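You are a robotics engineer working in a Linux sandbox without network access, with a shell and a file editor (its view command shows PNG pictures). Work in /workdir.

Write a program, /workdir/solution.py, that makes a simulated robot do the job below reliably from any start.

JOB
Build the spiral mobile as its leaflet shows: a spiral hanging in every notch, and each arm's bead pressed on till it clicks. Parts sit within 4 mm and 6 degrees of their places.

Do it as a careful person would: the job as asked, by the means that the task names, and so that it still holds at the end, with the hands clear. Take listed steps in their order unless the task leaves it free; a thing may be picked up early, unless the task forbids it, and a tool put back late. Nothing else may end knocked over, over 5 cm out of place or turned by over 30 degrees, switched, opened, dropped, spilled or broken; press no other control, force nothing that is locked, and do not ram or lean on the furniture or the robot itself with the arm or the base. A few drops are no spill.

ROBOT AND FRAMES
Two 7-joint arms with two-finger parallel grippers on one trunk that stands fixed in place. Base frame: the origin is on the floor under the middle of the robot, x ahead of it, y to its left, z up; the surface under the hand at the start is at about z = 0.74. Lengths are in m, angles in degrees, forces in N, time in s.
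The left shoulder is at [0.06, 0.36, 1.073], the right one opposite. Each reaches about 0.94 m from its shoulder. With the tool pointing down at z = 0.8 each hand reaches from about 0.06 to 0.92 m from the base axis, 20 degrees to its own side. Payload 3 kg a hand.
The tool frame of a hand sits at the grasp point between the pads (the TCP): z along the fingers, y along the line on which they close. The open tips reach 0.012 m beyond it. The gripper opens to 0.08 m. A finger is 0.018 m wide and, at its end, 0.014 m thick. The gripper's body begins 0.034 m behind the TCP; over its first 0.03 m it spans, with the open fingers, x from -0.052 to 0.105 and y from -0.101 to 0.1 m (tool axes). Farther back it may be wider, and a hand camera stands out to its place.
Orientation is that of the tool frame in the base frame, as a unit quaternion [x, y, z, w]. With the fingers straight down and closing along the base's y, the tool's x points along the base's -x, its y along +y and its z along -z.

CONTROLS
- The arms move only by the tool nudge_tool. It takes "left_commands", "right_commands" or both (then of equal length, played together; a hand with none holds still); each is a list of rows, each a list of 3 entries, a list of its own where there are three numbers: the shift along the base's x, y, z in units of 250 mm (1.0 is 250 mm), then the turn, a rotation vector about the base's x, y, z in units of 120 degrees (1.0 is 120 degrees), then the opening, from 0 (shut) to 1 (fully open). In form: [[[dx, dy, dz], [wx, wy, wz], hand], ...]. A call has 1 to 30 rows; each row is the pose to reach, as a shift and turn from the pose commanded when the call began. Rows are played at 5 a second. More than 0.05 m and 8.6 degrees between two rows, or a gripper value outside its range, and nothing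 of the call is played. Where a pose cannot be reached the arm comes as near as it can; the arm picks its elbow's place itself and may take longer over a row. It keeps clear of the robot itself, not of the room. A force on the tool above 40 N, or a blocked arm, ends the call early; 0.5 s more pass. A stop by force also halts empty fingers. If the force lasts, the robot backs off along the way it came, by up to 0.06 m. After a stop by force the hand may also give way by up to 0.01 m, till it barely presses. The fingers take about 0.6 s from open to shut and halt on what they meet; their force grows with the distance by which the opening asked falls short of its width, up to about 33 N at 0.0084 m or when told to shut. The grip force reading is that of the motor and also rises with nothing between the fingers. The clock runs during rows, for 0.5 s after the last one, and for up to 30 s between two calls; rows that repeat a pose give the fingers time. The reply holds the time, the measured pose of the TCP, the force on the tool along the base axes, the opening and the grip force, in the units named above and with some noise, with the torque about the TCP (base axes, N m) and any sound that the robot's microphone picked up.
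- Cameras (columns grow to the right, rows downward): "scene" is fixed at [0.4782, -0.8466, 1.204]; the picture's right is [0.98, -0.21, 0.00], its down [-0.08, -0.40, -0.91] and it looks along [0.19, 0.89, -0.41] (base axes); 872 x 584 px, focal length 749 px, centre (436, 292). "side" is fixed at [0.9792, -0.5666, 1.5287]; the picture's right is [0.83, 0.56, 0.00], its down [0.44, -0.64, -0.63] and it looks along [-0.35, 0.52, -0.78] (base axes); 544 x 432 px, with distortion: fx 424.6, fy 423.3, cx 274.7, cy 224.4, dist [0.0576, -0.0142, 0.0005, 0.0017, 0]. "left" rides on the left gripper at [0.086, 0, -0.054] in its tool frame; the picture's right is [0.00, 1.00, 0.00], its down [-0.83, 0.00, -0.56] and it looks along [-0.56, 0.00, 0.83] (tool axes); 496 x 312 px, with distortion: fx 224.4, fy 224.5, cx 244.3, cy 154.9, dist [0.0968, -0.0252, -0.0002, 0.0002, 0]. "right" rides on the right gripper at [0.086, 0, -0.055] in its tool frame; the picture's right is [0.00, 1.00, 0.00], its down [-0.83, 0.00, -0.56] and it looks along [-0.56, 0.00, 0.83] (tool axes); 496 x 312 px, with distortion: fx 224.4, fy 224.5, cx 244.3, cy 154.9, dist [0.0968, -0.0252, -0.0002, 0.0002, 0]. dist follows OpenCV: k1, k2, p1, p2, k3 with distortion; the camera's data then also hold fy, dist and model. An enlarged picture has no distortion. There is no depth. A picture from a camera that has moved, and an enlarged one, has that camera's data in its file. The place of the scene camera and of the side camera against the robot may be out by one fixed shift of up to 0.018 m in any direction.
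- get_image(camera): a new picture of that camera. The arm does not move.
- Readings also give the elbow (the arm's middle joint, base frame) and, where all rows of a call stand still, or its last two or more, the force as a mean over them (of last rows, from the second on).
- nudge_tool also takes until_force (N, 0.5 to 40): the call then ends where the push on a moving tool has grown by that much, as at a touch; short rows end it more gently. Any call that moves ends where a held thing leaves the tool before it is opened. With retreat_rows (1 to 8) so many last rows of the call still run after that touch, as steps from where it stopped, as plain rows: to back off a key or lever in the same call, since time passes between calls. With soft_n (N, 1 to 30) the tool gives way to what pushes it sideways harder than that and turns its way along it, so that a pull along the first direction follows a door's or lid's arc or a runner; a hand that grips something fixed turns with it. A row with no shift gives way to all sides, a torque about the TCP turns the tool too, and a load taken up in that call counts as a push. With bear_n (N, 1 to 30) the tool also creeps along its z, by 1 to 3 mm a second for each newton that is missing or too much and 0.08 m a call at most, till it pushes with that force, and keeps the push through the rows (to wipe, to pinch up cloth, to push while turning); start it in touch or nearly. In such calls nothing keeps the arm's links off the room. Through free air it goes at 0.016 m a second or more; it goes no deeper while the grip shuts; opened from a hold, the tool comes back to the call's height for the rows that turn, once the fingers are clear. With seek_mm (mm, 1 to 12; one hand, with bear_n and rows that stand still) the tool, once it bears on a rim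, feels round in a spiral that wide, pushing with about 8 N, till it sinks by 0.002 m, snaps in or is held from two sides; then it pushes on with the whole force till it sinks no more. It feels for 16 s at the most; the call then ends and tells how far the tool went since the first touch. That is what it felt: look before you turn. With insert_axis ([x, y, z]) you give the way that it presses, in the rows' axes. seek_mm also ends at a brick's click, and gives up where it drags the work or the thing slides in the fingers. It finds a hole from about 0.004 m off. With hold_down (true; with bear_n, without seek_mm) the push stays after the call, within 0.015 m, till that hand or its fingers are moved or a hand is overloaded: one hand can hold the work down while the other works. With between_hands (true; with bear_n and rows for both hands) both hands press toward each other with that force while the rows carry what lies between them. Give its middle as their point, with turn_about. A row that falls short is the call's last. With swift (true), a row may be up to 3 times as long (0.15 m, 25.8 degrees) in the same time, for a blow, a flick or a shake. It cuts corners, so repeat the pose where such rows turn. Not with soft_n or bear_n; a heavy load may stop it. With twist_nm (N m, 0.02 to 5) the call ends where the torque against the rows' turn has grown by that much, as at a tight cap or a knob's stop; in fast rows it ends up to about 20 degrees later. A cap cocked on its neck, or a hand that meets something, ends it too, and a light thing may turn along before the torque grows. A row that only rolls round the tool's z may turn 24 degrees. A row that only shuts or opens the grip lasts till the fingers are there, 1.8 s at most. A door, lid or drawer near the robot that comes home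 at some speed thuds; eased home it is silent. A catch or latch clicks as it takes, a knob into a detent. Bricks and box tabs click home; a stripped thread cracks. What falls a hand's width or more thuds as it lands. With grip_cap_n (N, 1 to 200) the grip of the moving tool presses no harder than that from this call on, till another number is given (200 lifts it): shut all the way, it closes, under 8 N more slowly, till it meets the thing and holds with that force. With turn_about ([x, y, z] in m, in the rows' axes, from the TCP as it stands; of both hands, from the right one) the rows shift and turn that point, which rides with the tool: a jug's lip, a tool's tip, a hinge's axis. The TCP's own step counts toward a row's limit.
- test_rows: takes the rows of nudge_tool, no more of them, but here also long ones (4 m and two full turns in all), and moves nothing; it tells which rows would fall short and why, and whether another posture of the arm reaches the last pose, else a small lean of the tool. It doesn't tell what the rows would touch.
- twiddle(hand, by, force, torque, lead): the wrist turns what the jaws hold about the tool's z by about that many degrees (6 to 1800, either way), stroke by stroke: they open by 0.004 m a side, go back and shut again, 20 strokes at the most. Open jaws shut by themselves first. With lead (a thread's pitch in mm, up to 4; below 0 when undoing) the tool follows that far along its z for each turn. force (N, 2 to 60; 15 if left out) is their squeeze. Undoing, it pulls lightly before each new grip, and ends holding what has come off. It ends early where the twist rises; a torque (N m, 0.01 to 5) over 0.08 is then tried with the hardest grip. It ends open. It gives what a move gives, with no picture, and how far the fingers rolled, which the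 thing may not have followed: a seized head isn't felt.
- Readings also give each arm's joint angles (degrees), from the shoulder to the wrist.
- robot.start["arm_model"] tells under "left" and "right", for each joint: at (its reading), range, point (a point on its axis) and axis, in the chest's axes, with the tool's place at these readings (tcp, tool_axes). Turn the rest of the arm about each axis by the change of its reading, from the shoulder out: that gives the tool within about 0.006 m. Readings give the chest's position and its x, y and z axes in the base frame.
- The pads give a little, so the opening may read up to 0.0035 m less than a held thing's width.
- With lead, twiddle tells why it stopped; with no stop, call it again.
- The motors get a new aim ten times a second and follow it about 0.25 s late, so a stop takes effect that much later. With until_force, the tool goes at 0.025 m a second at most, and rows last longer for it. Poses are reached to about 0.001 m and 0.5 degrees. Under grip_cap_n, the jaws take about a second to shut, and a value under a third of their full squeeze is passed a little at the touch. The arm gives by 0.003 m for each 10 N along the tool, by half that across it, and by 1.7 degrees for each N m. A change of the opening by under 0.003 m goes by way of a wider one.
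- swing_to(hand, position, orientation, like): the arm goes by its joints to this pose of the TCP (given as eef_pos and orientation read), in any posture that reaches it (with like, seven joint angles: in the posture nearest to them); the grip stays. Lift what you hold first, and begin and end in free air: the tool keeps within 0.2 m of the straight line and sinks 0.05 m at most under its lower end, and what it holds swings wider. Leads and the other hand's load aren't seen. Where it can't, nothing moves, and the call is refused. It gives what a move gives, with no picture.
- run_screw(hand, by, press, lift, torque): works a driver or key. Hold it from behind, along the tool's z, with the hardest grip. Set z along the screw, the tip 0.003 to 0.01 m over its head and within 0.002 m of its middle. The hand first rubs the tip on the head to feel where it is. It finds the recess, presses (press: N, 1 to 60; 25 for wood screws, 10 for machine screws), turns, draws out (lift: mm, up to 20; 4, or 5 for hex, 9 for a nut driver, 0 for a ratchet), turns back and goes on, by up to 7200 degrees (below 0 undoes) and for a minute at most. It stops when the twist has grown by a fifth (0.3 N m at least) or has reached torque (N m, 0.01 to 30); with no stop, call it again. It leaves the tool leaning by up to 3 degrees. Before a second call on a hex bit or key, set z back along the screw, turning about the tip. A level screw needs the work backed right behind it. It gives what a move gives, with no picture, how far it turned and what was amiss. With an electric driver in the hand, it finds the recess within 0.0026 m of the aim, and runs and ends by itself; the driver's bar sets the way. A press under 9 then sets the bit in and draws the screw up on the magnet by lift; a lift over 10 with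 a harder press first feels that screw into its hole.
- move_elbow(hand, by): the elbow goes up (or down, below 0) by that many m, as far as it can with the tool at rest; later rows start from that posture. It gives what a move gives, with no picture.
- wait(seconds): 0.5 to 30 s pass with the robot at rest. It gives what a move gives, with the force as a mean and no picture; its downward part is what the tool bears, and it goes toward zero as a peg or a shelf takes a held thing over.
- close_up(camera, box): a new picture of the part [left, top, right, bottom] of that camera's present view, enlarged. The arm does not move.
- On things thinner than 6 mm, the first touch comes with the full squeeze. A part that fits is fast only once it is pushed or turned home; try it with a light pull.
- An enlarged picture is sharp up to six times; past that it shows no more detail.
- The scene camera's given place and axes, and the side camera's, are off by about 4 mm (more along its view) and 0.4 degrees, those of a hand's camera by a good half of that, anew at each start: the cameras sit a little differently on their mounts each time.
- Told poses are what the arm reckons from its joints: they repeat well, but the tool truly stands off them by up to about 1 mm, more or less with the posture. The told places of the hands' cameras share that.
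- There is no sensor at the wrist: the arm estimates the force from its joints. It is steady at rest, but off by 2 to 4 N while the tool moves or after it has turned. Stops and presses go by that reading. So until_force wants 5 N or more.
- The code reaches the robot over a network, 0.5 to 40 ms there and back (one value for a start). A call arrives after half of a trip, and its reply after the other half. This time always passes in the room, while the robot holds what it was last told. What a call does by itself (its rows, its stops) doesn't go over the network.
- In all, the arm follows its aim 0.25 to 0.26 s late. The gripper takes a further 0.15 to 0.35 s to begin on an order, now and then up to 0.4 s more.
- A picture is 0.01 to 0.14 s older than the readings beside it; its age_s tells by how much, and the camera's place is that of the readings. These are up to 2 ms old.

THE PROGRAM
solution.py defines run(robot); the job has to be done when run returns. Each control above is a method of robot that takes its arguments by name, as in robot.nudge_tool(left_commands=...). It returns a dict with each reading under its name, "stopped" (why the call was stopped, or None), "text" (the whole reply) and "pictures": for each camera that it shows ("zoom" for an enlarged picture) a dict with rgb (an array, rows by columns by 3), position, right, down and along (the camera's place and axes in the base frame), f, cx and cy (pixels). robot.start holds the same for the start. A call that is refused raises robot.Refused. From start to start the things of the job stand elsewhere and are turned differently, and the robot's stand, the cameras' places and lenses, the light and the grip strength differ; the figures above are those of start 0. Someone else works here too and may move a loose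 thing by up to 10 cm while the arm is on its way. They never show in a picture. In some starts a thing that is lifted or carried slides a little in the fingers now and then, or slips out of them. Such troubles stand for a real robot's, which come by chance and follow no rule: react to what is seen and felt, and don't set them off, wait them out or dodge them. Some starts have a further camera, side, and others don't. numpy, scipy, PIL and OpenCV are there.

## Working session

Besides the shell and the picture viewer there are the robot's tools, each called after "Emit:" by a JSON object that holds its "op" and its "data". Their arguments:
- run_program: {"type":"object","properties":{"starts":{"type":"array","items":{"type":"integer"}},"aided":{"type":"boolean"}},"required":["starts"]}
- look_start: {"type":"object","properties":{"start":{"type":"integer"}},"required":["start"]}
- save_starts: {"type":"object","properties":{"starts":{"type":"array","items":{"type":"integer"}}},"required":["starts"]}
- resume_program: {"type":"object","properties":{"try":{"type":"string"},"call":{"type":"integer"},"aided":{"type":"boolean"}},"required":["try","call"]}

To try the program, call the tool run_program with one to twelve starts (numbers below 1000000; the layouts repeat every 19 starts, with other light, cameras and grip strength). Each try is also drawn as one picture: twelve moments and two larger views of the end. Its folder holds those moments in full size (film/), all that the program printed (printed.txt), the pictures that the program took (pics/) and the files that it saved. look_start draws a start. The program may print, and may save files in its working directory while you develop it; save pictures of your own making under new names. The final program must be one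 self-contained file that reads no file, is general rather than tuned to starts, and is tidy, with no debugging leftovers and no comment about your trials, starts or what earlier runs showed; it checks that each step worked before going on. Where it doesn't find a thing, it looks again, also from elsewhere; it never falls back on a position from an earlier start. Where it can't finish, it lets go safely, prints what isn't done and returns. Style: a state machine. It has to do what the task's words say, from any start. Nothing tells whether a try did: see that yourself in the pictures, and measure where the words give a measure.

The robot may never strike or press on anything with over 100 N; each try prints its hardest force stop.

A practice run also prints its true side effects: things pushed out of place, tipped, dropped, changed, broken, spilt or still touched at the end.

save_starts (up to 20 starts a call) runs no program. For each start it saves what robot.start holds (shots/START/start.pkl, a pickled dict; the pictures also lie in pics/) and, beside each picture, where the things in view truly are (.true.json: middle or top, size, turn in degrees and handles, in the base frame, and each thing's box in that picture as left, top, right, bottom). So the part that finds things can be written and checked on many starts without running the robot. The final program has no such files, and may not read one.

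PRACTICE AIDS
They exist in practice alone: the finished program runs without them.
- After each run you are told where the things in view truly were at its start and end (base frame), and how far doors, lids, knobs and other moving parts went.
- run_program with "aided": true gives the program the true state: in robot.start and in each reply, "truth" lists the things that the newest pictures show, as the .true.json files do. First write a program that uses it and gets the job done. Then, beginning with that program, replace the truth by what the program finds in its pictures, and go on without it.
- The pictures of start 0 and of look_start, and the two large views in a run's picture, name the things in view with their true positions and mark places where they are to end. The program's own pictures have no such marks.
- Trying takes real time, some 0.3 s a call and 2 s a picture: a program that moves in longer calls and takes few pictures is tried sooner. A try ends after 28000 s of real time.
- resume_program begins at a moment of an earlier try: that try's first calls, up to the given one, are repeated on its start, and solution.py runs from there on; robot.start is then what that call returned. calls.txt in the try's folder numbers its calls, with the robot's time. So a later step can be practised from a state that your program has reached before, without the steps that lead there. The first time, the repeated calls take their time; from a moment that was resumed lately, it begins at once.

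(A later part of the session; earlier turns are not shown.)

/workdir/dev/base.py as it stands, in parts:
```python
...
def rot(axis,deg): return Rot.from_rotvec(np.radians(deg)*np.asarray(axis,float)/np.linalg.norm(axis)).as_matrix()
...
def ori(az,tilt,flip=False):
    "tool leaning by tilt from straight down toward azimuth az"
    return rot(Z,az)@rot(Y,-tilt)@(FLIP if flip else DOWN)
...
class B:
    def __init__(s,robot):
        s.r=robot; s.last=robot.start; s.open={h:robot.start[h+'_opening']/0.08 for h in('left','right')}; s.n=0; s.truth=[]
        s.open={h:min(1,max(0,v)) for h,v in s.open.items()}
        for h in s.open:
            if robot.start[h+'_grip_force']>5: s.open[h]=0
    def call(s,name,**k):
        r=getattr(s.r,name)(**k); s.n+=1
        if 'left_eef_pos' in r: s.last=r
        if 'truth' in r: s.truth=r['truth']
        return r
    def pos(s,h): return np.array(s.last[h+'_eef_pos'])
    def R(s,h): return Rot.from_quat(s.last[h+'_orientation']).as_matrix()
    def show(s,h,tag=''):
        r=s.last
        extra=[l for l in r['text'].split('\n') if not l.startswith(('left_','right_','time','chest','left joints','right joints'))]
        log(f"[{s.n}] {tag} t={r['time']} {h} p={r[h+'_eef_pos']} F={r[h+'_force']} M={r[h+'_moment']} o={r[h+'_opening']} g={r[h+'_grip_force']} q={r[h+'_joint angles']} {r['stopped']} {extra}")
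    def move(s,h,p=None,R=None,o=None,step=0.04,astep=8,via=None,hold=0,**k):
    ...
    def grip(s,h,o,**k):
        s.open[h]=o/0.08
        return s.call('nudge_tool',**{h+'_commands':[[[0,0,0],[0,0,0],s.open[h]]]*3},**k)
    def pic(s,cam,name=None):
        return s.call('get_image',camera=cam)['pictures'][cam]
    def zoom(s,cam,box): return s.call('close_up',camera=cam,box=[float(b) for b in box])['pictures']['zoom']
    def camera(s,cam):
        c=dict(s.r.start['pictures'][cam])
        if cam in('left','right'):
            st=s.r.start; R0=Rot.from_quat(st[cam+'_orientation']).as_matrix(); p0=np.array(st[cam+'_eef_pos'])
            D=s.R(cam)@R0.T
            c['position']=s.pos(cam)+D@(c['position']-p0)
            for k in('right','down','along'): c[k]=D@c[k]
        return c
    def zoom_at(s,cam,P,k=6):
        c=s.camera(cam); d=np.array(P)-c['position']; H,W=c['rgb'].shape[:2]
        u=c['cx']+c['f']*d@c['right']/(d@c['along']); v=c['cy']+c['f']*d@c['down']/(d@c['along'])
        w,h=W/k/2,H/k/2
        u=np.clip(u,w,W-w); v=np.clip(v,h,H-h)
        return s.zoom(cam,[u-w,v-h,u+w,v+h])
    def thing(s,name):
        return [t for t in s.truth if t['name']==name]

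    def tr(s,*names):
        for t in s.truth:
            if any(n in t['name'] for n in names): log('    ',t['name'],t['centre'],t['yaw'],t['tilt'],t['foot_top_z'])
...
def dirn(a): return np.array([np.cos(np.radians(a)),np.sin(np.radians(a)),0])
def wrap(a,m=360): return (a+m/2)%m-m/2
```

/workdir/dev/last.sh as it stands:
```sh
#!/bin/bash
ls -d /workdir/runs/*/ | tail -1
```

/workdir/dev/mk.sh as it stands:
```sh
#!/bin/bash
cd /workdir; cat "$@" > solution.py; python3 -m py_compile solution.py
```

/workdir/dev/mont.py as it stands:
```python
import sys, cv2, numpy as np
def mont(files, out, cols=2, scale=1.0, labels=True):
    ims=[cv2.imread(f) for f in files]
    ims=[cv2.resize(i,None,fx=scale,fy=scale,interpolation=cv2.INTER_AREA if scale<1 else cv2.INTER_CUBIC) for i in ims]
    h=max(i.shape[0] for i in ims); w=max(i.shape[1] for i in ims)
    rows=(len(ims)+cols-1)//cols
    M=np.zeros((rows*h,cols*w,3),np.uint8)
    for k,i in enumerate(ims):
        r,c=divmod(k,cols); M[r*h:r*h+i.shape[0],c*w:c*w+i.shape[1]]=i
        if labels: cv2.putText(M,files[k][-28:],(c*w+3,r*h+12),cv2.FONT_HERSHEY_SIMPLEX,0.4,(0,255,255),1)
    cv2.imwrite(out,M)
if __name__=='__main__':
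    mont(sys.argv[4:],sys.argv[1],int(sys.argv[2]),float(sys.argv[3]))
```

Emit:
{"op": "run_program", "data": {"starts": [3], "aided": true}}

```text
start 3: the program ran to its end; ended at 40 s after 21 calls; force stops 1, the hardest at 40 N; side effects: mobile post is still touched; picture: runs/007_start3/film.png
truly, at the start (base frame, m): mobile foot middle [0.632, 0.024, 0.755], turned 100.0 degrees; mobile post middle [0.651, -0.119, 0.749], turned -111.0 degrees; mobile hub middle [0.495, -0.155, 0.762], turned 123.0 degrees; mobile arm middle [0.685, -0.224, 0.76], turned -76.0 degrees; mobile spiral middle [0.498, 0.151, 0.754], turned -82.0 degrees; mobile spiral middle [0.711, 0.299, 0.754], turned -86.0 degrees; mobile arm middle [0.693, -0.259, 0.76], turned -76.0 degrees; mobile spiral middle [0.689, 0.234, 0.754], turned -83.0 degrees; mobile spiral middle [0.493, 0.24, 0.754], turned -98.0 degrees; mobile arm middle [0.702, -0.294, 0.76], turned -76.0 degrees; mobile spiral middle [0.506, 0.315, 0.754], turned -88.0 degrees; mobile spiral middle [0.689, 0.154, 0.754], turned -89.0 degrees; mobile arm middle [0.711, -0.329, 0.76], turned -76.0 degrees; mobile spiral middle [0.745, 0.376, 0.754], turned -74.0 degrees; mobile spiral middle [0.542, 0.405, 0.754], turned -66.0 degrees; end bead middle [0.776, -0.087, 0.749], turned -46.0 degrees
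truly, at the end (base frame, m): mobile foot middle [0.632, 0.024, 0.755], turned 100.0 degrees; mobile post middle [0.633, 0.026, 0.835], turned 100.0 degrees; mobile hub middle [0.495, -0.155, 0.762], turned 123.0 degrees; mobile arm middle [0.685, -0.224, 0.76], turned -76.0 degrees; mobile spiral middle [0.498, 0.151, 0.754], turned -82.0 degrees; mobile spiral middle [0.711, 0.299, 0.754], turned -86.0 degrees; mobile arm middle [0.693, -0.259, 0.76], turned -76.0 degrees; mobile spiral middle [0.689, 0.234, 0.754], turned -83.0 degrees; mobile spiral middle [0.493, 0.24, 0.754], turned -98.0 degrees; mobile arm middle [0.702, -0.294, 0.76], turned -76.0 degrees; mobile spiral middle [0.506, 0.315, 0.754], turned -88.0 degrees; mobile spiral middle [0.689, 0.154, 0.754], turned -89.0 degrees; mobile arm middle [0.711, -0.329, 0.76], turned -76.0 degrees; mobile spiral middle [0.745, 0.376, 0.754], turned -74.0 degrees; mobile spiral middle [0.542, 0.405, 0.754], turned -66.0 degrees; end bead middle [0.776, -0.087, 0.749], turned -46.0 degrees
```

```bash
cd /workdir; D=$(dev/last.sh); cat $D/log.txt; python3 dev/mont.py /tmp/m.png 3 1 $(ls $D/pics/*right.png $D/pics/*zoom.png | grep -v /000 | head -6)
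```

```text
[4] rolled t=5.4 right p=[0.6506, -0.1188, 0.9558] F=[-1.8, 2.0, 1.6] M=[-0.13, -0.18, 0.0] o=0.08 g=0.1 q=[-9.0, 27.1, 35.0, 104.2, -19.0, 55.3, -146.0] None []
[5]  t=7.1 right p=[0.6513, -0.119, 0.8361] F=[-0.5, 2.1, 3.7] M=[-0.24, 0.19, 0.15] o=0.045 g=0.1 q=[20.1, 31.5, 2.7, 115.0, -77.0, 25.0, -67.0] None []
[7] at post t=8.6 right p=[0.6512, -0.119, 0.7552] F=[0.7, 0.6, 2.7] M=[-0.16, 0.12, 0.08] o=0.045 g=0.0 q=[22.4, 42.5, -0.2, 108.8, -85.8, 23.1, -57.2] None []
[8] grip t=10.1 right p=[0.6511, -0.1191, 0.7545] F=[0.1, 1.3, 2.2] M=[-0.14, 0.06, 0.1] o=0.0174 g=39.1 q=[22.4, 42.6, -0.2, 108.8, -85.8, 23.0, -57.1] None []
[9] lift t=11.8 right p=[0.6507, -0.12, 0.9555] F=[-0.1, 2.7, 0.5] M=[-0.31, 0.01, -0.04] o=0.0174 g=39.1 q=[15.8, 17.2, 8.6, 119.6, -59.3, 30.8, -86.8] None []
     mobile post [0.708, -0.142, 0.95] -110.0 90 [0.941, 0.959]
[11]  t=14.2 right p=[0.6507, -0.1189, 0.9553] F=[-0.7, 1.0, 2.2] M=[0.1, 0.11, -0.05] o=0.0174 g=39.3 q=[31.0, 17.1, -7.4, 120.1, -53.3, 27.8, 89.6] None []
[12]  t=17.1 right p=[0.626, 0.0219, 0.9179] F=[-2.6, -2.3, 29.4] M=[-0.9, 0.1, -0.17] o=0.0189 g=39.7 q=[90.3, 52.5, -60.2, 123.5, -9.1, -19.2, 60.8] None []
[13]  t=18.1 right p=[0.6279, 0.0216, 0.9019] F=[-0.7, 2.5, 1.8] M=[-0.15, 0.16, -0.13] o=0.0174 g=39.0 q=[89.6, 55.3, -59.1, 122.8, -7.2, -21.1, 61.5] stopped in row 2 (right hand): the force on the tool passed its limit at 40 N (the readings are from after the stop); the commanded pose is now the measured one ['stops so far: 1, the hardest at 40 N', 'stopped in row 2 (right hand): the force on the tool passed its limit at 40 N (the readings are from after the stop); the commanded pose is now the measured one']
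     mobile foot [0.632, 0.024, 0.755] 100.0 0 [0.74, 0.77]
     mobile post [0.633, 0.022, 0.859] 99.0 1 [0.77, 0.948]
[15]  t=18.8 right p=[0.6265, 0.025, 0.9023] F=[-1.1, 2.1, 2.4] M=[-0.02, 0.11, -0.12] o=0.0174 g=39.4 q=[89.8, 55.3, -59.1, 122.7, -7.0, -20.7, 61.6] None ['stops so far: 1, the hardest at 40 N']
     mobile foot [0.632, 0.024, 0.755] 100.0 0 [0.74, 0.77]
     mobile post [0.632, 0.026, 0.86] 99.0 1 [0.771, 0.949]
[18] down t=22.5 right p=[0.6271, 0.0244, 0.8777] F=[1.7, -1.7, 2.0] M=[-0.11, 0.18, 0.2] o=0.0174 g=39.3 q=[88.8, 59.0, -57.5, 121.5, -4.8, -22.4, 62.3] stopped in row 16 (right hand): the force on the tool changed by as much as was asked; the commanded pose now lies on the row's line, as far along as the tool got ['stops so far: 1, the hardest at 40 N', "stopped in row 16 (right hand): the force on the tool changed by as much as was asked; the commanded pose now lies on the row's line, as far along as the tool got"]
     mobile foot [0.632, 0.024, 0.755] 100.0 0 [0.74, 0.77]
     mobile post [0.632, 0.025, 0.835] 99.0 1 [0.746, 0.924]
[20] seek t=39.6 right p=[0.6271, 0.0254, 0.8764] F=[-1.0, -3.8, 9.6] M=[-0.58, 0.3, -0.01] o=0.0174 g=39.2 q=[88.1, 58.2, -56.2, 121.3, -2.6, -21.7, 58.9] None ['the right tool went since the first touch: [0.0003, 0.0011, -0.001]', 'stops so far: 1, the hardest at 40 N']
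     mobile foot [0.632, 0.024, 0.755] 100.0 0 [0.74, 0.77]
     mobile post [0.633, 0.026, 0.835] 100.0 1 [0.746, 0.924]
```

View /tmp/m.png

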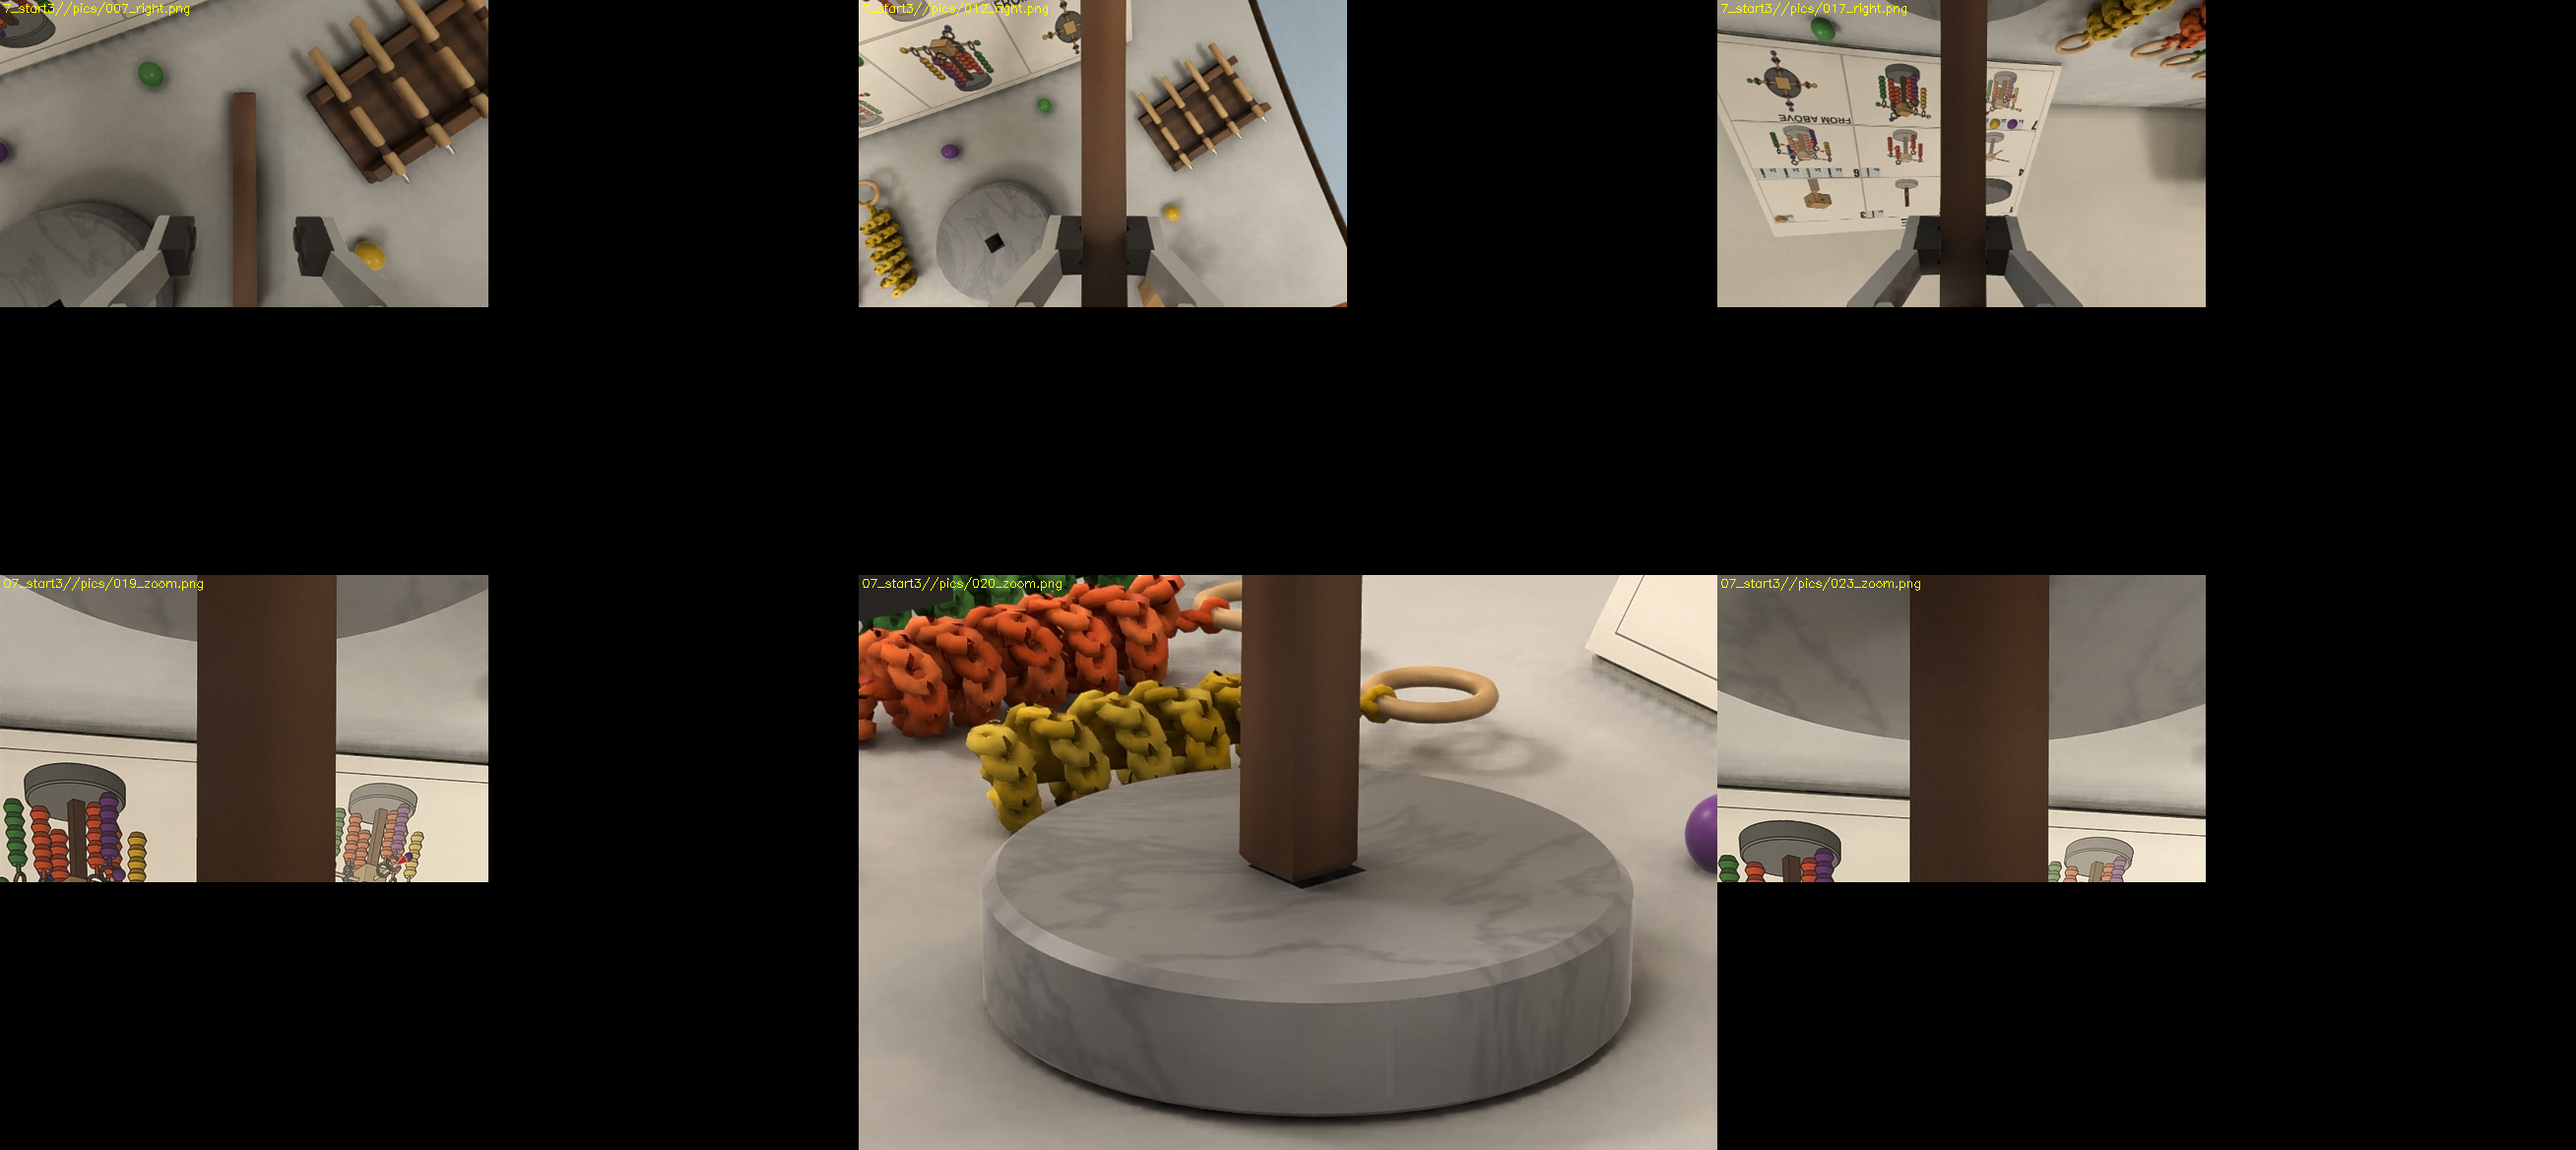

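```bash
cd /workdir; cat > dev/e1.py <<'E'
def run(robot):
    b=B(robot); h='right'
    b.grip(h,0.05); b.move(h,b.pos(h)-b.R(h)[:,2]*0.08); b.move(h,[0.5,-0.15,0.98],ori(0,0),o=0.08); b.pic(h); b.pic('scene'); b.tr('post','foot','hub')
    post=b.thing('mobile post')[0]; foot=b.thing('mobile foot')[0]; hub=b.thing('mobile hub')[0]
    az=wrap(hub['yaw'],90); c=np.array(hub['centre']); c[2]=0.78
    b.move(h,c+[0,0,0.06],ori(az,0)); b.move(h,c,step=0.02); b.grip(h,0); b.show(h,'grip')
    b.call('wait',seconds=1); b.show(h)
    b.move(h,c+[0,0,0.2]); b.call('wait',seconds=1); b.show(h); b.pic(h); b.tr('hub')
    f=np.array(foot['centre']); f[2]=0.924+0.04+0.01
    b.move(h,f,ori(wrap(foot['yaw'],90),0)); b.show(h); b.zoom_at('scene',f-[0,0,0.04]); b.tr('hub','post')
    b.move(h,b.pos(h)+[0,0,-0.05],step=0.002,until_force=8); b.show(h,'down'); b.zoom_at('scene',f-[0,0,0.04]); b.tr('hub','post')
    b.move(h,b.pos(h)+[0,0,-0.01],step=0.001,until_force=20); b.show(h,'down'); b.pic(h); b.tr('hub','post')
    b.move(h,b.pos(h)+[0,0,0.015],step=0.002); b.call('wait',seconds=1); b.show(h,'up'); b.pic('scene'); b.tr('hub','post','foot')
    b.move(h,b.pos(h)+[0,0,-0.02],step=0.002,until_force=8); b.show(h,'down'); b.pic('scene'); b.tr('hub','post','foot')
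    b.grip(h,0.07); b.grip(h,0); b.show(h,'regrip')
    b.move(h,None,rot(Z,45)@b.R(h),astep=5); b.show(h,'turn'); b.pic('scene'); b.tr('hub','post','foot')
    b.move(h,None,rot(Z,45)@b.R(h),astep=8); b.show(h,'turn'); b.pic('scene'); b.tr('hub','post','foot')
    b.move(h,b.pos(h)+[-0.04,0,0],step=0.004); b.show(h,'drag'); b.pic('scene'); b.tr('hub','post','foot')
    b.move(h,b.pos(h)+[-0.04,0,0],step=0.004); b.show(h,'drag'); b.pic('scene'); b.tr('hub','post','foot')
    b.grip(h,0.08); b.move(h,b.pos(h)+[0,0,0.1]); b.pic('scene'); b.tr('hub','post','foot')
E
dev/mk.sh dev/base.py dev/e1.py; tail -3 runs/007_start3/calls.txt
```

```text
19 22.5 s close_up
20 39.6 s nudge_tool
21 39.6 s close_up
```

Emit:
{"op": "resume_program", "data": {"try": "runs/007_start3", "call": 20, "aided": true}}

```text
start 3: the program crashed; ended at 56 s after 13 calls; force stops 1, the hardest at 40 N; side effects: mobile hub is still touched; picture: runs/008_start3/film.png
truly, at the start (base frame, m): mobile foot middle [0.632, 0.024, 0.755], turned 100.0 degrees; mobile post middle [0.651, -0.119, 0.749], turned -111.0 degrees; mobile hub middle [0.495, -0.155, 0.762], turned 123.0 degrees; mobile arm middle [0.685, -0.224, 0.76], turned -76.0 degrees; mobile spiral middle [0.498, 0.151, 0.754], turned -82.0 degrees; mobile spiral middle [0.711, 0.299, 0.754], turned -86.0 degrees; mobile arm middle [0.693, -0.259, 0.76], turned -76.0 degrees; mobile spiral middle [0.689, 0.234, 0.754], turned -83.0 degrees; mobile spiral middle [0.493, 0.24, 0.754], turned -98.0 degrees; mobile arm middle [0.702, -0.294, 0.76], turned -76.0 degrees; mobile spiral middle [0.506, 0.315, 0.754], turned -88.0 degrees; mobile spiral middle [0.689, 0.154, 0.754], turned -89.0 degrees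; mobile arm middle [0.711, -0.329, 0.76], turned -76.0 degrees; mobile spiral middle [0.745, 0.376, 0.754], turned -74.0 degrees; mobile spiral middle [0.542, 0.405, 0.754], turned -66.0 degrees; end bead middle [0.776, -0.087, 0.749], turned -46.0 degrees
truly, at the end (base frame, m): mobile foot middle [0.632, 0.024, 0.755], turned 100.0 degrees; mobile post middle [0.632, 0.024, 0.835], turned 100.0 degrees; mobile hub middle [0.632, 0.024, 0.957], turned 101.0 degrees; mobile arm middle [0.685, -0.224, 0.76], turned -76.0 degrees; mobile spiral middle [0.498, 0.151, 0.754], turned -82.0 degrees; mobile spiral middle [0.711, 0.299, 0.754], turned -86.0 degrees; mobile arm middle [0.693, -0.259, 0.76], turned -76.0 degrees; mobile spiral middle [0.689, 0.234, 0.754], turned -83.0 degrees; mobile spiral middle [0.493, 0.24, 0.754], turned -98.0 degrees; mobile arm middle [0.702, -0.294, 0.76], turned -76.0 degrees; mobile spiral middle [0.506, 0.315, 0.754], turned -88.0 degrees; mobile spiral middle [0.689, 0.154, 0.754], turned -89.0 degrees; mobile arm middle [0.711, -0.329, 0.76], turned -76.0 degrees; mobile spiral middle [0.745, 0.376, 0.754], turned -74.0 degrees; mobile spiral middle [0.542, 0.405, 0.754], turned -66.0 degrees; end bead middle [0.776, -0.087, 0.749], turned -46.0 degrees
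Traceback (most recent call last):
  File "solution.py", line 87, in run
    b.move(h,f,ori(wrap(foot['yaw'],90),0)); b.show(h); b.zoom_at('scene',f-[0,0,0.04]); b.tr('hub','post')
                                                        ~~~~~~~~~^^^^^^^^^^^^^^^^^^^^^^
  File "solution.py", line 60, in zoom_at
    c=s.camera(cam); d=np.array(P)-c['position']; H,W=c['rgb'].shape[:2]
  File "solution.py", line 52, in camera
    c=dict(s.r.start['pictures'][cam])
           ~~~~~~~~~~~~~~~~~~~~~^^^^^
KeyError: 'scene'
```

```bash
cd /workdir; D=$(dev/last.sh); sed -e 's/q=\[[^]]*\]//' -e "s/'stops so far[^']*'//" $D/log.txt | cut -c1-230
```

```text
     mobile foot [0.632, 0.024, 0.755] 100.0 0 [0.74, 0.77]
     mobile post [0.632, 0.024, 0.835] 100.0 0 [0.746, 0.924]
     mobile hub [0.495, -0.155, 0.762] 123.0 0 [0.74, 0.784]
[8] grip t=49.0 right p=[0.4948, -0.1552, 0.78] F=[2.7, 1.2, 1.5] M=[-0.28, 0.4, 0.13] o=0.0558 g=39.2  None []
[9]  t=50.5 right p=[0.4948, -0.1552, 0.78] F=[2.7, 1.1, 1.3] M=[-0.29, 0.43, 0.14] o=0.0558 g=39.3  None []
[11]  t=53.8 right p=[0.4954, -0.1546, 0.9809] F=[0.9, 0.5, -3.4] M=[-0.18, 0.23, -0.12] o=0.0558 g=38.9  None []
     mobile hub [0.495, -0.155, 0.963] 123.0 0 [0.941, 0.985]
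[13]  t=56.2 right p=[0.6324, 0.0236, 0.9748] F=[-0.1, 0.2, -3.5] M=[-0.3, 0.07, -0.1] o=0.0558 g=38.8  None []
```

```bash
cd /workdir; python3 - <<'E'
s=open('dev/base.py').read()
a=s.index("    def camera(s,cam):"); b=s.index("    def zoom_at")
s=s[:a]+'''    def camera(s,cam):
        if cam not in s.cams:
            c=s.pic(cam); s.cams[cam]=(c,s.pos(cam),s.R(cam)) if cam in('left','right') else (c,0,0)
        c,p0,R0=s.cams[cam]; c=dict(c)
        if cam in('left','right'):
            D=s.R(cam)@R0.T
            c['position']=s.pos(cam)+D@(c['position']-p0)
            for k in('right','down','along'): c[k]=D@c[k]
        return c
'''+s[b:]
s=s.replace("s.n=0; s.truth=[]","s.n=0; s.truth=[]; s.cams={}")
s=s.replace("""if not l.startswith(('left_','right_','time','chest','left joints','right joints'))]""","""if not l.startswith(('left_','right_','time','chest','left joints','right joints','stops so','stopped in'))]""").replace("{r['stopped']} {extra}","{(r['stopped'] or '')[:75]} {extra or ''}")
open('dev/base.py','w').write(s)
s=open('dev/e1.py').read().split('\n')
s=s[:2]+["    f=b.pos(h)"]+s[9:]
open('dev/e1.py','w').write('\n'.join(s))
E
dev/mk.sh dev/base.py dev/e1.py; head -5 dev/e1.py; tail -2 runs/008_start3/calls.txt
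```

```text
def run(robot):
    b=B(robot); h='right'
    f=b.pos(h)
    b.move(h,f,ori(wrap(foot['yaw'],90),0)); b.show(h); b.zoom_at('scene',f-[0,0,0.04]); b.tr('hub','post')
    b.move(h,b.pos(h)+[0,0,-0.05],step=0.002,until_force=8); b.show(h,'down'); b.zoom_at('scene',f-[0,0,0.04]); b.tr('hub','post')
32 53.8 s get_image
33 56.2 s nudge_tool
```

Emit:
{"op": "resume_program", "data": {"try": "runs/008_start3", "call": 33, "aided": true}}

```text
start 3: the program crashed; ended at 56 s after 0 calls; force stops 0; side effects: mobile hub is still touched; picture: runs/009_start3/film.png
truly, at the start (base frame, m): mobile foot middle [0.632, 0.024, 0.755], turned 100.0 degrees; mobile post middle [0.651, -0.119, 0.749], turned -111.0 degrees; mobile hub middle [0.495, -0.155, 0.762], turned 123.0 degrees; mobile arm middle [0.685, -0.224, 0.76], turned -76.0 degrees; mobile spiral middle [0.498, 0.151, 0.754], turned -82.0 degrees; mobile spiral middle [0.711, 0.299, 0.754], turned -86.0 degrees; mobile arm middle [0.693, -0.259, 0.76], turned -76.0 degrees; mobile spiral middle [0.689, 0.234, 0.754], turned -83.0 degrees; mobile spiral middle [0.493, 0.24, 0.754], turned -98.0 degrees; mobile arm middle [0.702, -0.294, 0.76], turned -76.0 degrees; mobile spiral middle [0.506, 0.315, 0.754], turned -88.0 degrees; mobile spiral middle [0.689, 0.154, 0.754], turned -89.0 degrees; mobile arm middle [0.711, -0.329, 0.76], turned -76.0 degrees; mobile spiral middle [0.745, 0.376, 0.754], turned -74.0 degrees; mobile spiral middle [0.542, 0.405, 0.754], turned -66.0 degrees; end bead middle [0.776, -0.087, 0.749], turned -46.0 degrees
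truly, at the end (base frame, m): mobile foot middle [0.632, 0.024, 0.755], turned 100.0 degrees; mobile post middle [0.632, 0.024, 0.835], turned 100.0 degrees; mobile hub middle [0.632, 0.024, 0.957], turned 101.0 degrees; mobile arm middle [0.685, -0.224, 0.76], turned -76.0 degrees; mobile spiral middle [0.498, 0.151, 0.754], turned -82.0 degrees; mobile spiral middle [0.711, 0.299, 0.754], turned -86.0 degrees; mobile arm middle [0.693, -0.259, 0.76], turned -76.0 degrees; mobile spiral middle [0.689, 0.234, 0.754], turned -83.0 degrees; mobile spiral middle [0.493, 0.24, 0.754], turned -98.0 degrees; mobile arm middle [0.702, -0.294, 0.76], turned -76.0 degrees; mobile spiral middle [0.506, 0.315, 0.754], turned -88.0 degrees; mobile spiral middle [0.689, 0.154, 0.754], turned -89.0 degrees; mobile arm middle [0.711, -0.329, 0.76], turned -76.0 degrees; mobile spiral middle [0.745, 0.376, 0.754], turned -74.0 degrees; mobile spiral middle [0.542, 0.405, 0.754], turned -66.0 degrees; end bead middle [0.776, -0.087, 0.749], turned -46.0 degrees
Traceback (most recent call last):
  File "solution.py", line 82, in run
    b.move(h,f,ori(wrap(foot['yaw'],90),0)); b.show(h); b.zoom_at('scene',f-[0,0,0.04]); b.tr('hub','post')
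                        ^^^^
NameError: name 'foot' is not defined. Did you mean: 'robot'?
```

```bash
cd /workdir; D=$(dev/last.sh); sed -e 's/q=\[[^]]*\]//' $D/log.txt | cut -c1-230
```

```text
sed: can't read /workdir/runs/009_start3//log.txt: No such file or directory
```

```bash
cd /workdir; sed -i "s/b.move(h,f,ori(wrap(foot\['yaw'\],90),0)); //" dev/e1.py; dev/mk.sh dev/base.py dev/e1.py
```

```text
(no output)
```

Emit:
{"op": "resume_program", "data": {"try": "runs/008_start3", "call": 33, "aided": true}}

```text
start 3: the program ran to its end; ended at 86 s after 24 calls; force stops 0; side effects: none; picture: runs/010_start3/film.png
truly, at the start (base frame, m): mobile foot middle [0.632, 0.024, 0.755], turned 100.0 degrees; mobile post middle [0.651, -0.119, 0.749], turned -111.0 degrees; mobile hub middle [0.495, -0.155, 0.762], turned 123.0 degrees; mobile arm middle [0.685, -0.224, 0.76], turned -76.0 degrees; mobile spiral middle [0.498, 0.151, 0.754], turned -82.0 degrees; mobile spiral middle [0.711, 0.299, 0.754], turned -86.0 degrees; mobile arm middle [0.693, -0.259, 0.76], turned -76.0 degrees; mobile spiral middle [0.689, 0.234, 0.754], turned -83.0 degrees; mobile spiral middle [0.493, 0.24, 0.754], turned -98.0 degrees; mobile arm middle [0.702, -0.294, 0.76], turned -76.0 degrees; mobile spiral middle [0.506, 0.315, 0.754], turned -88.0 degrees; mobile spiral middle [0.689, 0.154, 0.754], turned -89.0 degrees; mobile arm middle [0.711, -0.329, 0.76], turned -76.0 degrees; mobile spiral middle [0.745, 0.376, 0.754], turned -74.0 degrees; mobile spiral middle [0.542, 0.405, 0.754], turned -66.0 degrees; end bead middle [0.776, -0.087, 0.749], turned -46.0 degrees
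truly, at the end (base frame, m): mobile foot middle [0.578, 0.025, 0.755], turned -170.0 degrees; mobile post middle [0.579, 0.025, 0.835], turned -170.0 degrees; mobile hub middle [0.579, 0.025, 0.926], turned -170.0 degrees; mobile arm middle [0.685, -0.224, 0.76], turned -76.0 degrees; mobile spiral middle [0.498, 0.151, 0.754], turned -82.0 degrees; mobile spiral middle [0.711, 0.299, 0.754], turned -86.0 degrees; mobile arm middle [0.693, -0.259, 0.76], turned -76.0 degrees; mobile spiral middle [0.689, 0.234, 0.754], turned -83.0 degrees; mobile spiral middle [0.493, 0.24, 0.754], turned -98.0 degrees; mobile arm middle [0.702, -0.294, 0.76], turned -76.0 degrees; mobile spiral middle [0.506, 0.315, 0.754], turned -88.0 degrees; mobile spiral middle [0.689, 0.154, 0.754], turned -89.0 degrees; mobile arm middle [0.711, -0.329, 0.76], turned -76.0 degrees; mobile spiral middle [0.745, 0.376, 0.754], turned -74.0 degrees; mobile spiral middle [0.542, 0.405, 0.754], turned -66.0 degrees; end bead middle [0.776, -0.087, 0.749], turned -46.0 degrees
```

```bash
cd /workdir; D=$(dev/last.sh); sed -e 's/q=\[[^]]*\]//' $D/log.txt | cut -c1-230
```

```text
[0]  t=56.2 right p=[0.6323, 0.0236, 0.9749] F=[-0.1, 0.2, -3.5] M=[-0.3, 0.07, -0.1] o=0.0558 g=39.2   
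     mobile post [0.632, 0.024, 0.835] 100.0 0 [0.746, 0.924]
     mobile hub [0.632, 0.024, 0.957] 101.0 1 [0.935, 0.98]
[3] down t=60.5 right p=[0.6322, 0.0229, 0.9437] F=[-0.1, 0.6, 4.1] M=[0.04, 0.1, 0.1] o=0.0558 g=38.6  stopped in row 19 (right hand): the force on the tool changed by as much as 
     mobile post [0.632, 0.024, 0.835] 100.0 0 [0.746, 0.924]
     mobile hub [0.632, 0.023, 0.926] 101.0 1 [0.904, 0.949]
[5] down t=63.2 right p=[0.6327, 0.0232, 0.9433] F=[-0.3, 0.2, 16.2] M=[-0.09, 0.09, -0.03] o=0.0558 g=38.1   
     mobile post [0.633, 0.024, 0.835] 100.0 0 [0.746, 0.924]
     mobile hub [0.633, 0.024, 0.926] 101.0 1 [0.903, 0.948]
[8] up t=67.6 right p=[0.6318, 0.0236, 0.9478] F=[-1.0, 1.6, -1.4] M=[-0.17, -0.13, 0.0] o=0.0558 g=38.8   
     mobile foot [0.632, 0.024, 0.755] 100.0 0 [0.74, 0.77]
     mobile post [0.632, 0.024, 0.835] 100.0 0 [0.746, 0.924]
     mobile hub [0.632, 0.024, 0.93] 101.0 1 [0.908, 0.953]
[10] down t=69.4 right p=[0.633, 0.0243, 0.9439] F=[-0.1, 0.0, -0.3] M=[-0.02, 0.03, 0.06] o=0.0558 g=39.1  stopped in row 6 (right hand): the force on the tool changed by as much as  
     mobile foot [0.632, 0.024, 0.755] 100.0 0 [0.74, 0.77]
     mobile post [0.633, 0.024, 0.835] 100.0 0 [0.746, 0.924]
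     mobile hub [0.633, 0.024, 0.926] 101.0 1 [0.904, 0.949]
[13] regrip t=72.3 right p=[0.6316, 0.0238, 0.9438] F=[0.1, -0.8, -0.9] M=[0.17, -0.13, 0.0] o=0.0558 g=38.9   
[14] turn t=74.8 right p=[0.6317, 0.0238, 0.9437] F=[-0.1, -3.3, -1.2] M=[0.26, 0.12, -0.54] o=0.0558 g=39.4   
     mobile foot [0.633, 0.025, 0.755] 139.0 0 [0.74, 0.77]
     mobile post [0.633, 0.025, 0.835] 142.0 0 [0.746, 0.924]
     mobile hub [0.633, 0.025, 0.926] 145.0 0 [0.904, 0.948]
[16] turn t=76.5 right p=[0.6315, 0.0237, 0.9437] F=[1.5, -2.8, 0.9] M=[0.36, 0.1, -0.39] o=0.0558 g=38.6   
     mobile foot [0.632, 0.025, 0.755] -177.0 0 [0.74, 0.77]
     mobile post [0.632, 0.025, 0.835] -173.0 0 [0.746, 0.924]
     mobile hub [0.632, 0.025, 0.926] -171.0 0 [0.904, 0.948]
[18] drag t=79.3 right p=[0.5959, 0.0241, 0.9471] F=[8.9, -1.4, 3.6] M=[0.5, -1.07, 0.04] o=0.0558 g=39.5   
     mobile foot [0.619, 0.028, 0.759] -170.0 5 [0.738, 0.779]
     mobile post [0.608, 0.027, 0.838] -170.0 8 [0.749, 0.928]
     mobile hub [0.597, 0.025, 0.929] -170.0 3 [0.906, 0.953]
[20] drag t=82.0 right p=[0.5558, 0.024, 0.9469] F=[9.0, -1.0, 3.0] M=[0.21, -0.82, -0.03] o=0.0558 g=38.6   
     mobile foot [0.577, 0.025, 0.758] -170.0 4 [0.738, 0.778]
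     mobile post [0.567, 0.025, 0.838] -170.0 7 [0.749, 0.928]
     mobile hub [0.557, 0.025, 0.929] -170.0 3 [0.906, 0.952]
     mobile foot [0.578, 0.025, 0.755] -170.0 0 [0.74, 0.77]
     mobile post [0.579, 0.025, 0.835] -170.0 0 [0.746, 0.924]
     mobile hub [0.579, 0.025, 0.926] -170.0 0 [0.904, 0.948]
```

```bash
cd /workdir; cat > dev/e1.py <<'E'
def run(robot):
    b=B(robot); h='right'; P={}
    b.pic('scene'); arms=b.thing('mobile arm'); a=arms[0]; c=np.array(a['centre']); az=a['yaw']+90
    hub=b.thing('mobile hub')[0]; H=np.array(hub['centre']); ha=wrap(hub['yaw'],90)
    b.move(h,[0.5,-0.1,1.05],ori(0,0))
    b.move(h,c+[0,0,0.12],ori(az,-20),o=0.08); b.show(h)
    for i,d in enumerate((-0.045,-0.015,0.015,0.045)): P['arm%d'%i]=b.zoom_at(h,c+dirn(az)*d,6)
    P['rack']=b.pic(h)
    b.move(h,c+[0,0,0.06],ori(az,15),o=0.022); P['rack2']=b.pic(h)
    b.move(h,c+[0,0,0.002]-dirn(az)*0.012,step=0.01); b.show(h); b.grip(h,0); b.show(h,'grip')
    b.move(h,b.pos(h)+[0,0,0.06],step=0.01); P['held']=b.pic(h); P['held2']=b.zoom(h,[165,60,330,260]); b.tr('arm')
    b.move(h,[0.55,-0.15,0.96])
    tgt=np.array([H[0],H[1],0.934+0.002])-dirn(ha)*(0.028+0.0605+0.012+0.01)
    b.move(h,tgt,ori(ha,15)); b.show(h); P['pre']=b.pic(h); P['pre2']=b.zoom_at(h,H+[0,0,0.008]-dirn(ha)*0.028,4); P['pre3']=b.zoom_at('scene',H+[0,0,0.008]-dirn(ha)*0.028); b.tr('arm','hub')
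    pickle.dump(P,open('P.pkl','wb'))
E
dev/mk.sh dev/base.py dev/e1.py; tail -1 runs/010_start3/calls.txt
cat > dev/showp.py <<'E'
import sys,pickle,cv2,numpy as np
P=pickle.load(open(sys.argv[1],'rb')); keys=sys.argv[3:] or list(P); cols=int(sys.argv[2])
ims=[]
for k in keys:
    i=P[k]['rgb'][...,::-1].copy()
    s=min(496/i.shape[1],332/i.shape[0]); i=cv2.resize(i,None,fx=s,fy=s,interpolation=cv2.INTER_AREA)
    c=np.zeros((332,496,3),'u1'); c[:i.shape[0],:i.shape[1]]=i; cv2.putText(c,k,(3,14),0,0.5,(0,255,255),1); ims.append(c)
while len(ims)%cols: ims.append(np.zeros_like(ims[0]))
cv2.imwrite('/tmp/m.png',np.vstack([np.hstack(ims[i:i+cols]) for i in range(0,len(ims),cols)]))
E
```

```text
57 85.6 s get_image
```

Emit:
{"op": "resume_program", "data": {"try": "runs/010_start3", "call": 57, "aided": true}}

```text
start 3: the program ran to its end; ended at 101 s after 22 calls; force stops 0; side effects: mobile arm1 is still touched; picture: runs/011_start3/film.png
truly, at the start (base frame, m): mobile foot middle [0.632, 0.024, 0.755], turned 100.0 degrees; mobile post middle [0.651, -0.119, 0.749], turned -111.0 degrees; mobile hub middle [0.495, -0.155, 0.762], turned 123.0 degrees; mobile arm middle [0.685, -0.224, 0.76], turned -76.0 degrees; mobile spiral middle [0.498, 0.151, 0.754], turned -82.0 degrees; mobile spiral middle [0.711, 0.299, 0.754], turned -86.0 degrees; mobile arm middle [0.693, -0.259, 0.76], turned -76.0 degrees; mobile spiral middle [0.689, 0.234, 0.754], turned -83.0 degrees; mobile spiral middle [0.493, 0.24, 0.754], turned -98.0 degrees; mobile arm middle [0.702, -0.294, 0.76], turned -76.0 degrees; mobile spiral middle [0.506, 0.315, 0.754], turned -88.0 degrees; mobile spiral middle [0.689, 0.154, 0.754], turned -89.0 degrees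; mobile arm middle [0.711, -0.329, 0.76], turned -76.0 degrees; mobile spiral middle [0.745, 0.376, 0.754], turned -74.0 degrees; mobile spiral middle [0.542, 0.405, 0.754], turned -66.0 degrees; end bead middle [0.776, -0.087, 0.749], turned -46.0 degrees
truly, at the end (base frame, m): mobile foot middle [0.578, 0.025, 0.755], turned -170.0 degrees; mobile post middle [0.578, 0.025, 0.835], turned -170.0 degrees; mobile hub middle [0.579, 0.025, 0.926], turned -171.0 degrees; mobile arm middle [0.483, 0.007, 0.934], turned -80.0 degrees; mobile spiral middle [0.498, 0.151, 0.754], turned -82.0 degrees; mobile spiral middle [0.711, 0.299, 0.754], turned -86.0 degrees; mobile arm middle [0.694, -0.259, 0.76], turned -76.0 degrees; mobile spiral middle [0.689, 0.234, 0.754], turned -83.0 degrees; mobile spiral middle [0.493, 0.24, 0.754], turned -98.0 degrees; mobile arm middle [0.702, -0.294, 0.76], turned -76.0 degrees; mobile spiral middle [0.506, 0.315, 0.754], turned -88.0 degrees; mobile spiral middle [0.689, 0.154, 0.754], turned -89.0 degrees; mobile arm middle [0.711, -0.329, 0.76], turned -76.0 degrees; mobile spiral middle [0.745, 0.376, 0.754], turned -74.0 degrees; mobile spiral middle [0.542, 0.405, 0.754], turned -66.0 degrees; end bead middle [0.776, -0.087, 0.749], turned -46.0 degrees
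```

```bash
cd /workdir; D=$(dev/last.sh); cat $D/log.txt | cut -c1-230; python3 dev/showp.py $D/P.pkl 3 arm0 arm2 arm3 rack rack2 held pre pre2 pre3
```

```text
[3]  t=91.0 right p=[0.6858, -0.2229, 0.8796] F=[0.9, 0.4, -1.6] M=[0.06, 0.24, -0.06] o=0.0797 g=0.1 q=[40.2, 47.4, -36.9, 83.8, 24.7, 78.5, -15.9]  
[12]  t=94.3 right p=[0.6731, -0.2275, 0.7617] F=[2.1, -0.4, 0.0] M=[0.21, 0.2, 0.09] o=0.0226 g=0.0 q=[38.8, 44.2, -22.6, 113.2, 53.4, 16.2, -40.1]  
[13] grip t=95.8 right p=[0.6731, -0.2276, 0.7617] F=[2.2, -0.4, -0.5] M=[0.19, 0.19, 0.01] o=0.0068 g=38.9 q=[38.8, 44.2, -22.6, 113.2, 53.4, 16.2, -40.0]  
     mobile arm [0.685, -0.224, 0.82] -76.0 90 [0.815, 0.825]
     mobile arm [0.694, -0.259, 0.76] -76.0 90 [0.755, 0.765]
     mobile arm [0.702, -0.294, 0.76] -76.0 90 [0.755, 0.765]
     mobile arm [0.711, -0.329, 0.76] -76.0 90 [0.755, 0.765]
[18]  t=101.0 right p=[0.4712, 0.0055, 0.9357] F=[2.6, -2.3, -2.8] M=[0.14, 0.09, 0.13] o=0.0068 g=38.3 q=[101.0, 13.9, -57.2, 135.7, 7.1, 24.4, 29.2]  
     mobile hub [0.579, 0.025, 0.926] -171.0 0 [0.904, 0.948]
     mobile arm [0.483, 0.007, 0.934] -80.0 90 [0.929, 0.939]
     mobile arm [0.694, -0.259, 0.76] -76.0 90 [0.755, 0.765]
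     mobile arm [0.702, -0.294, 0.76] -76.0 90 [0.755, 0.765]
     mobile arm [0.711, -0.329, 0.76] -76.0 90 [0.755, 0.765]
```

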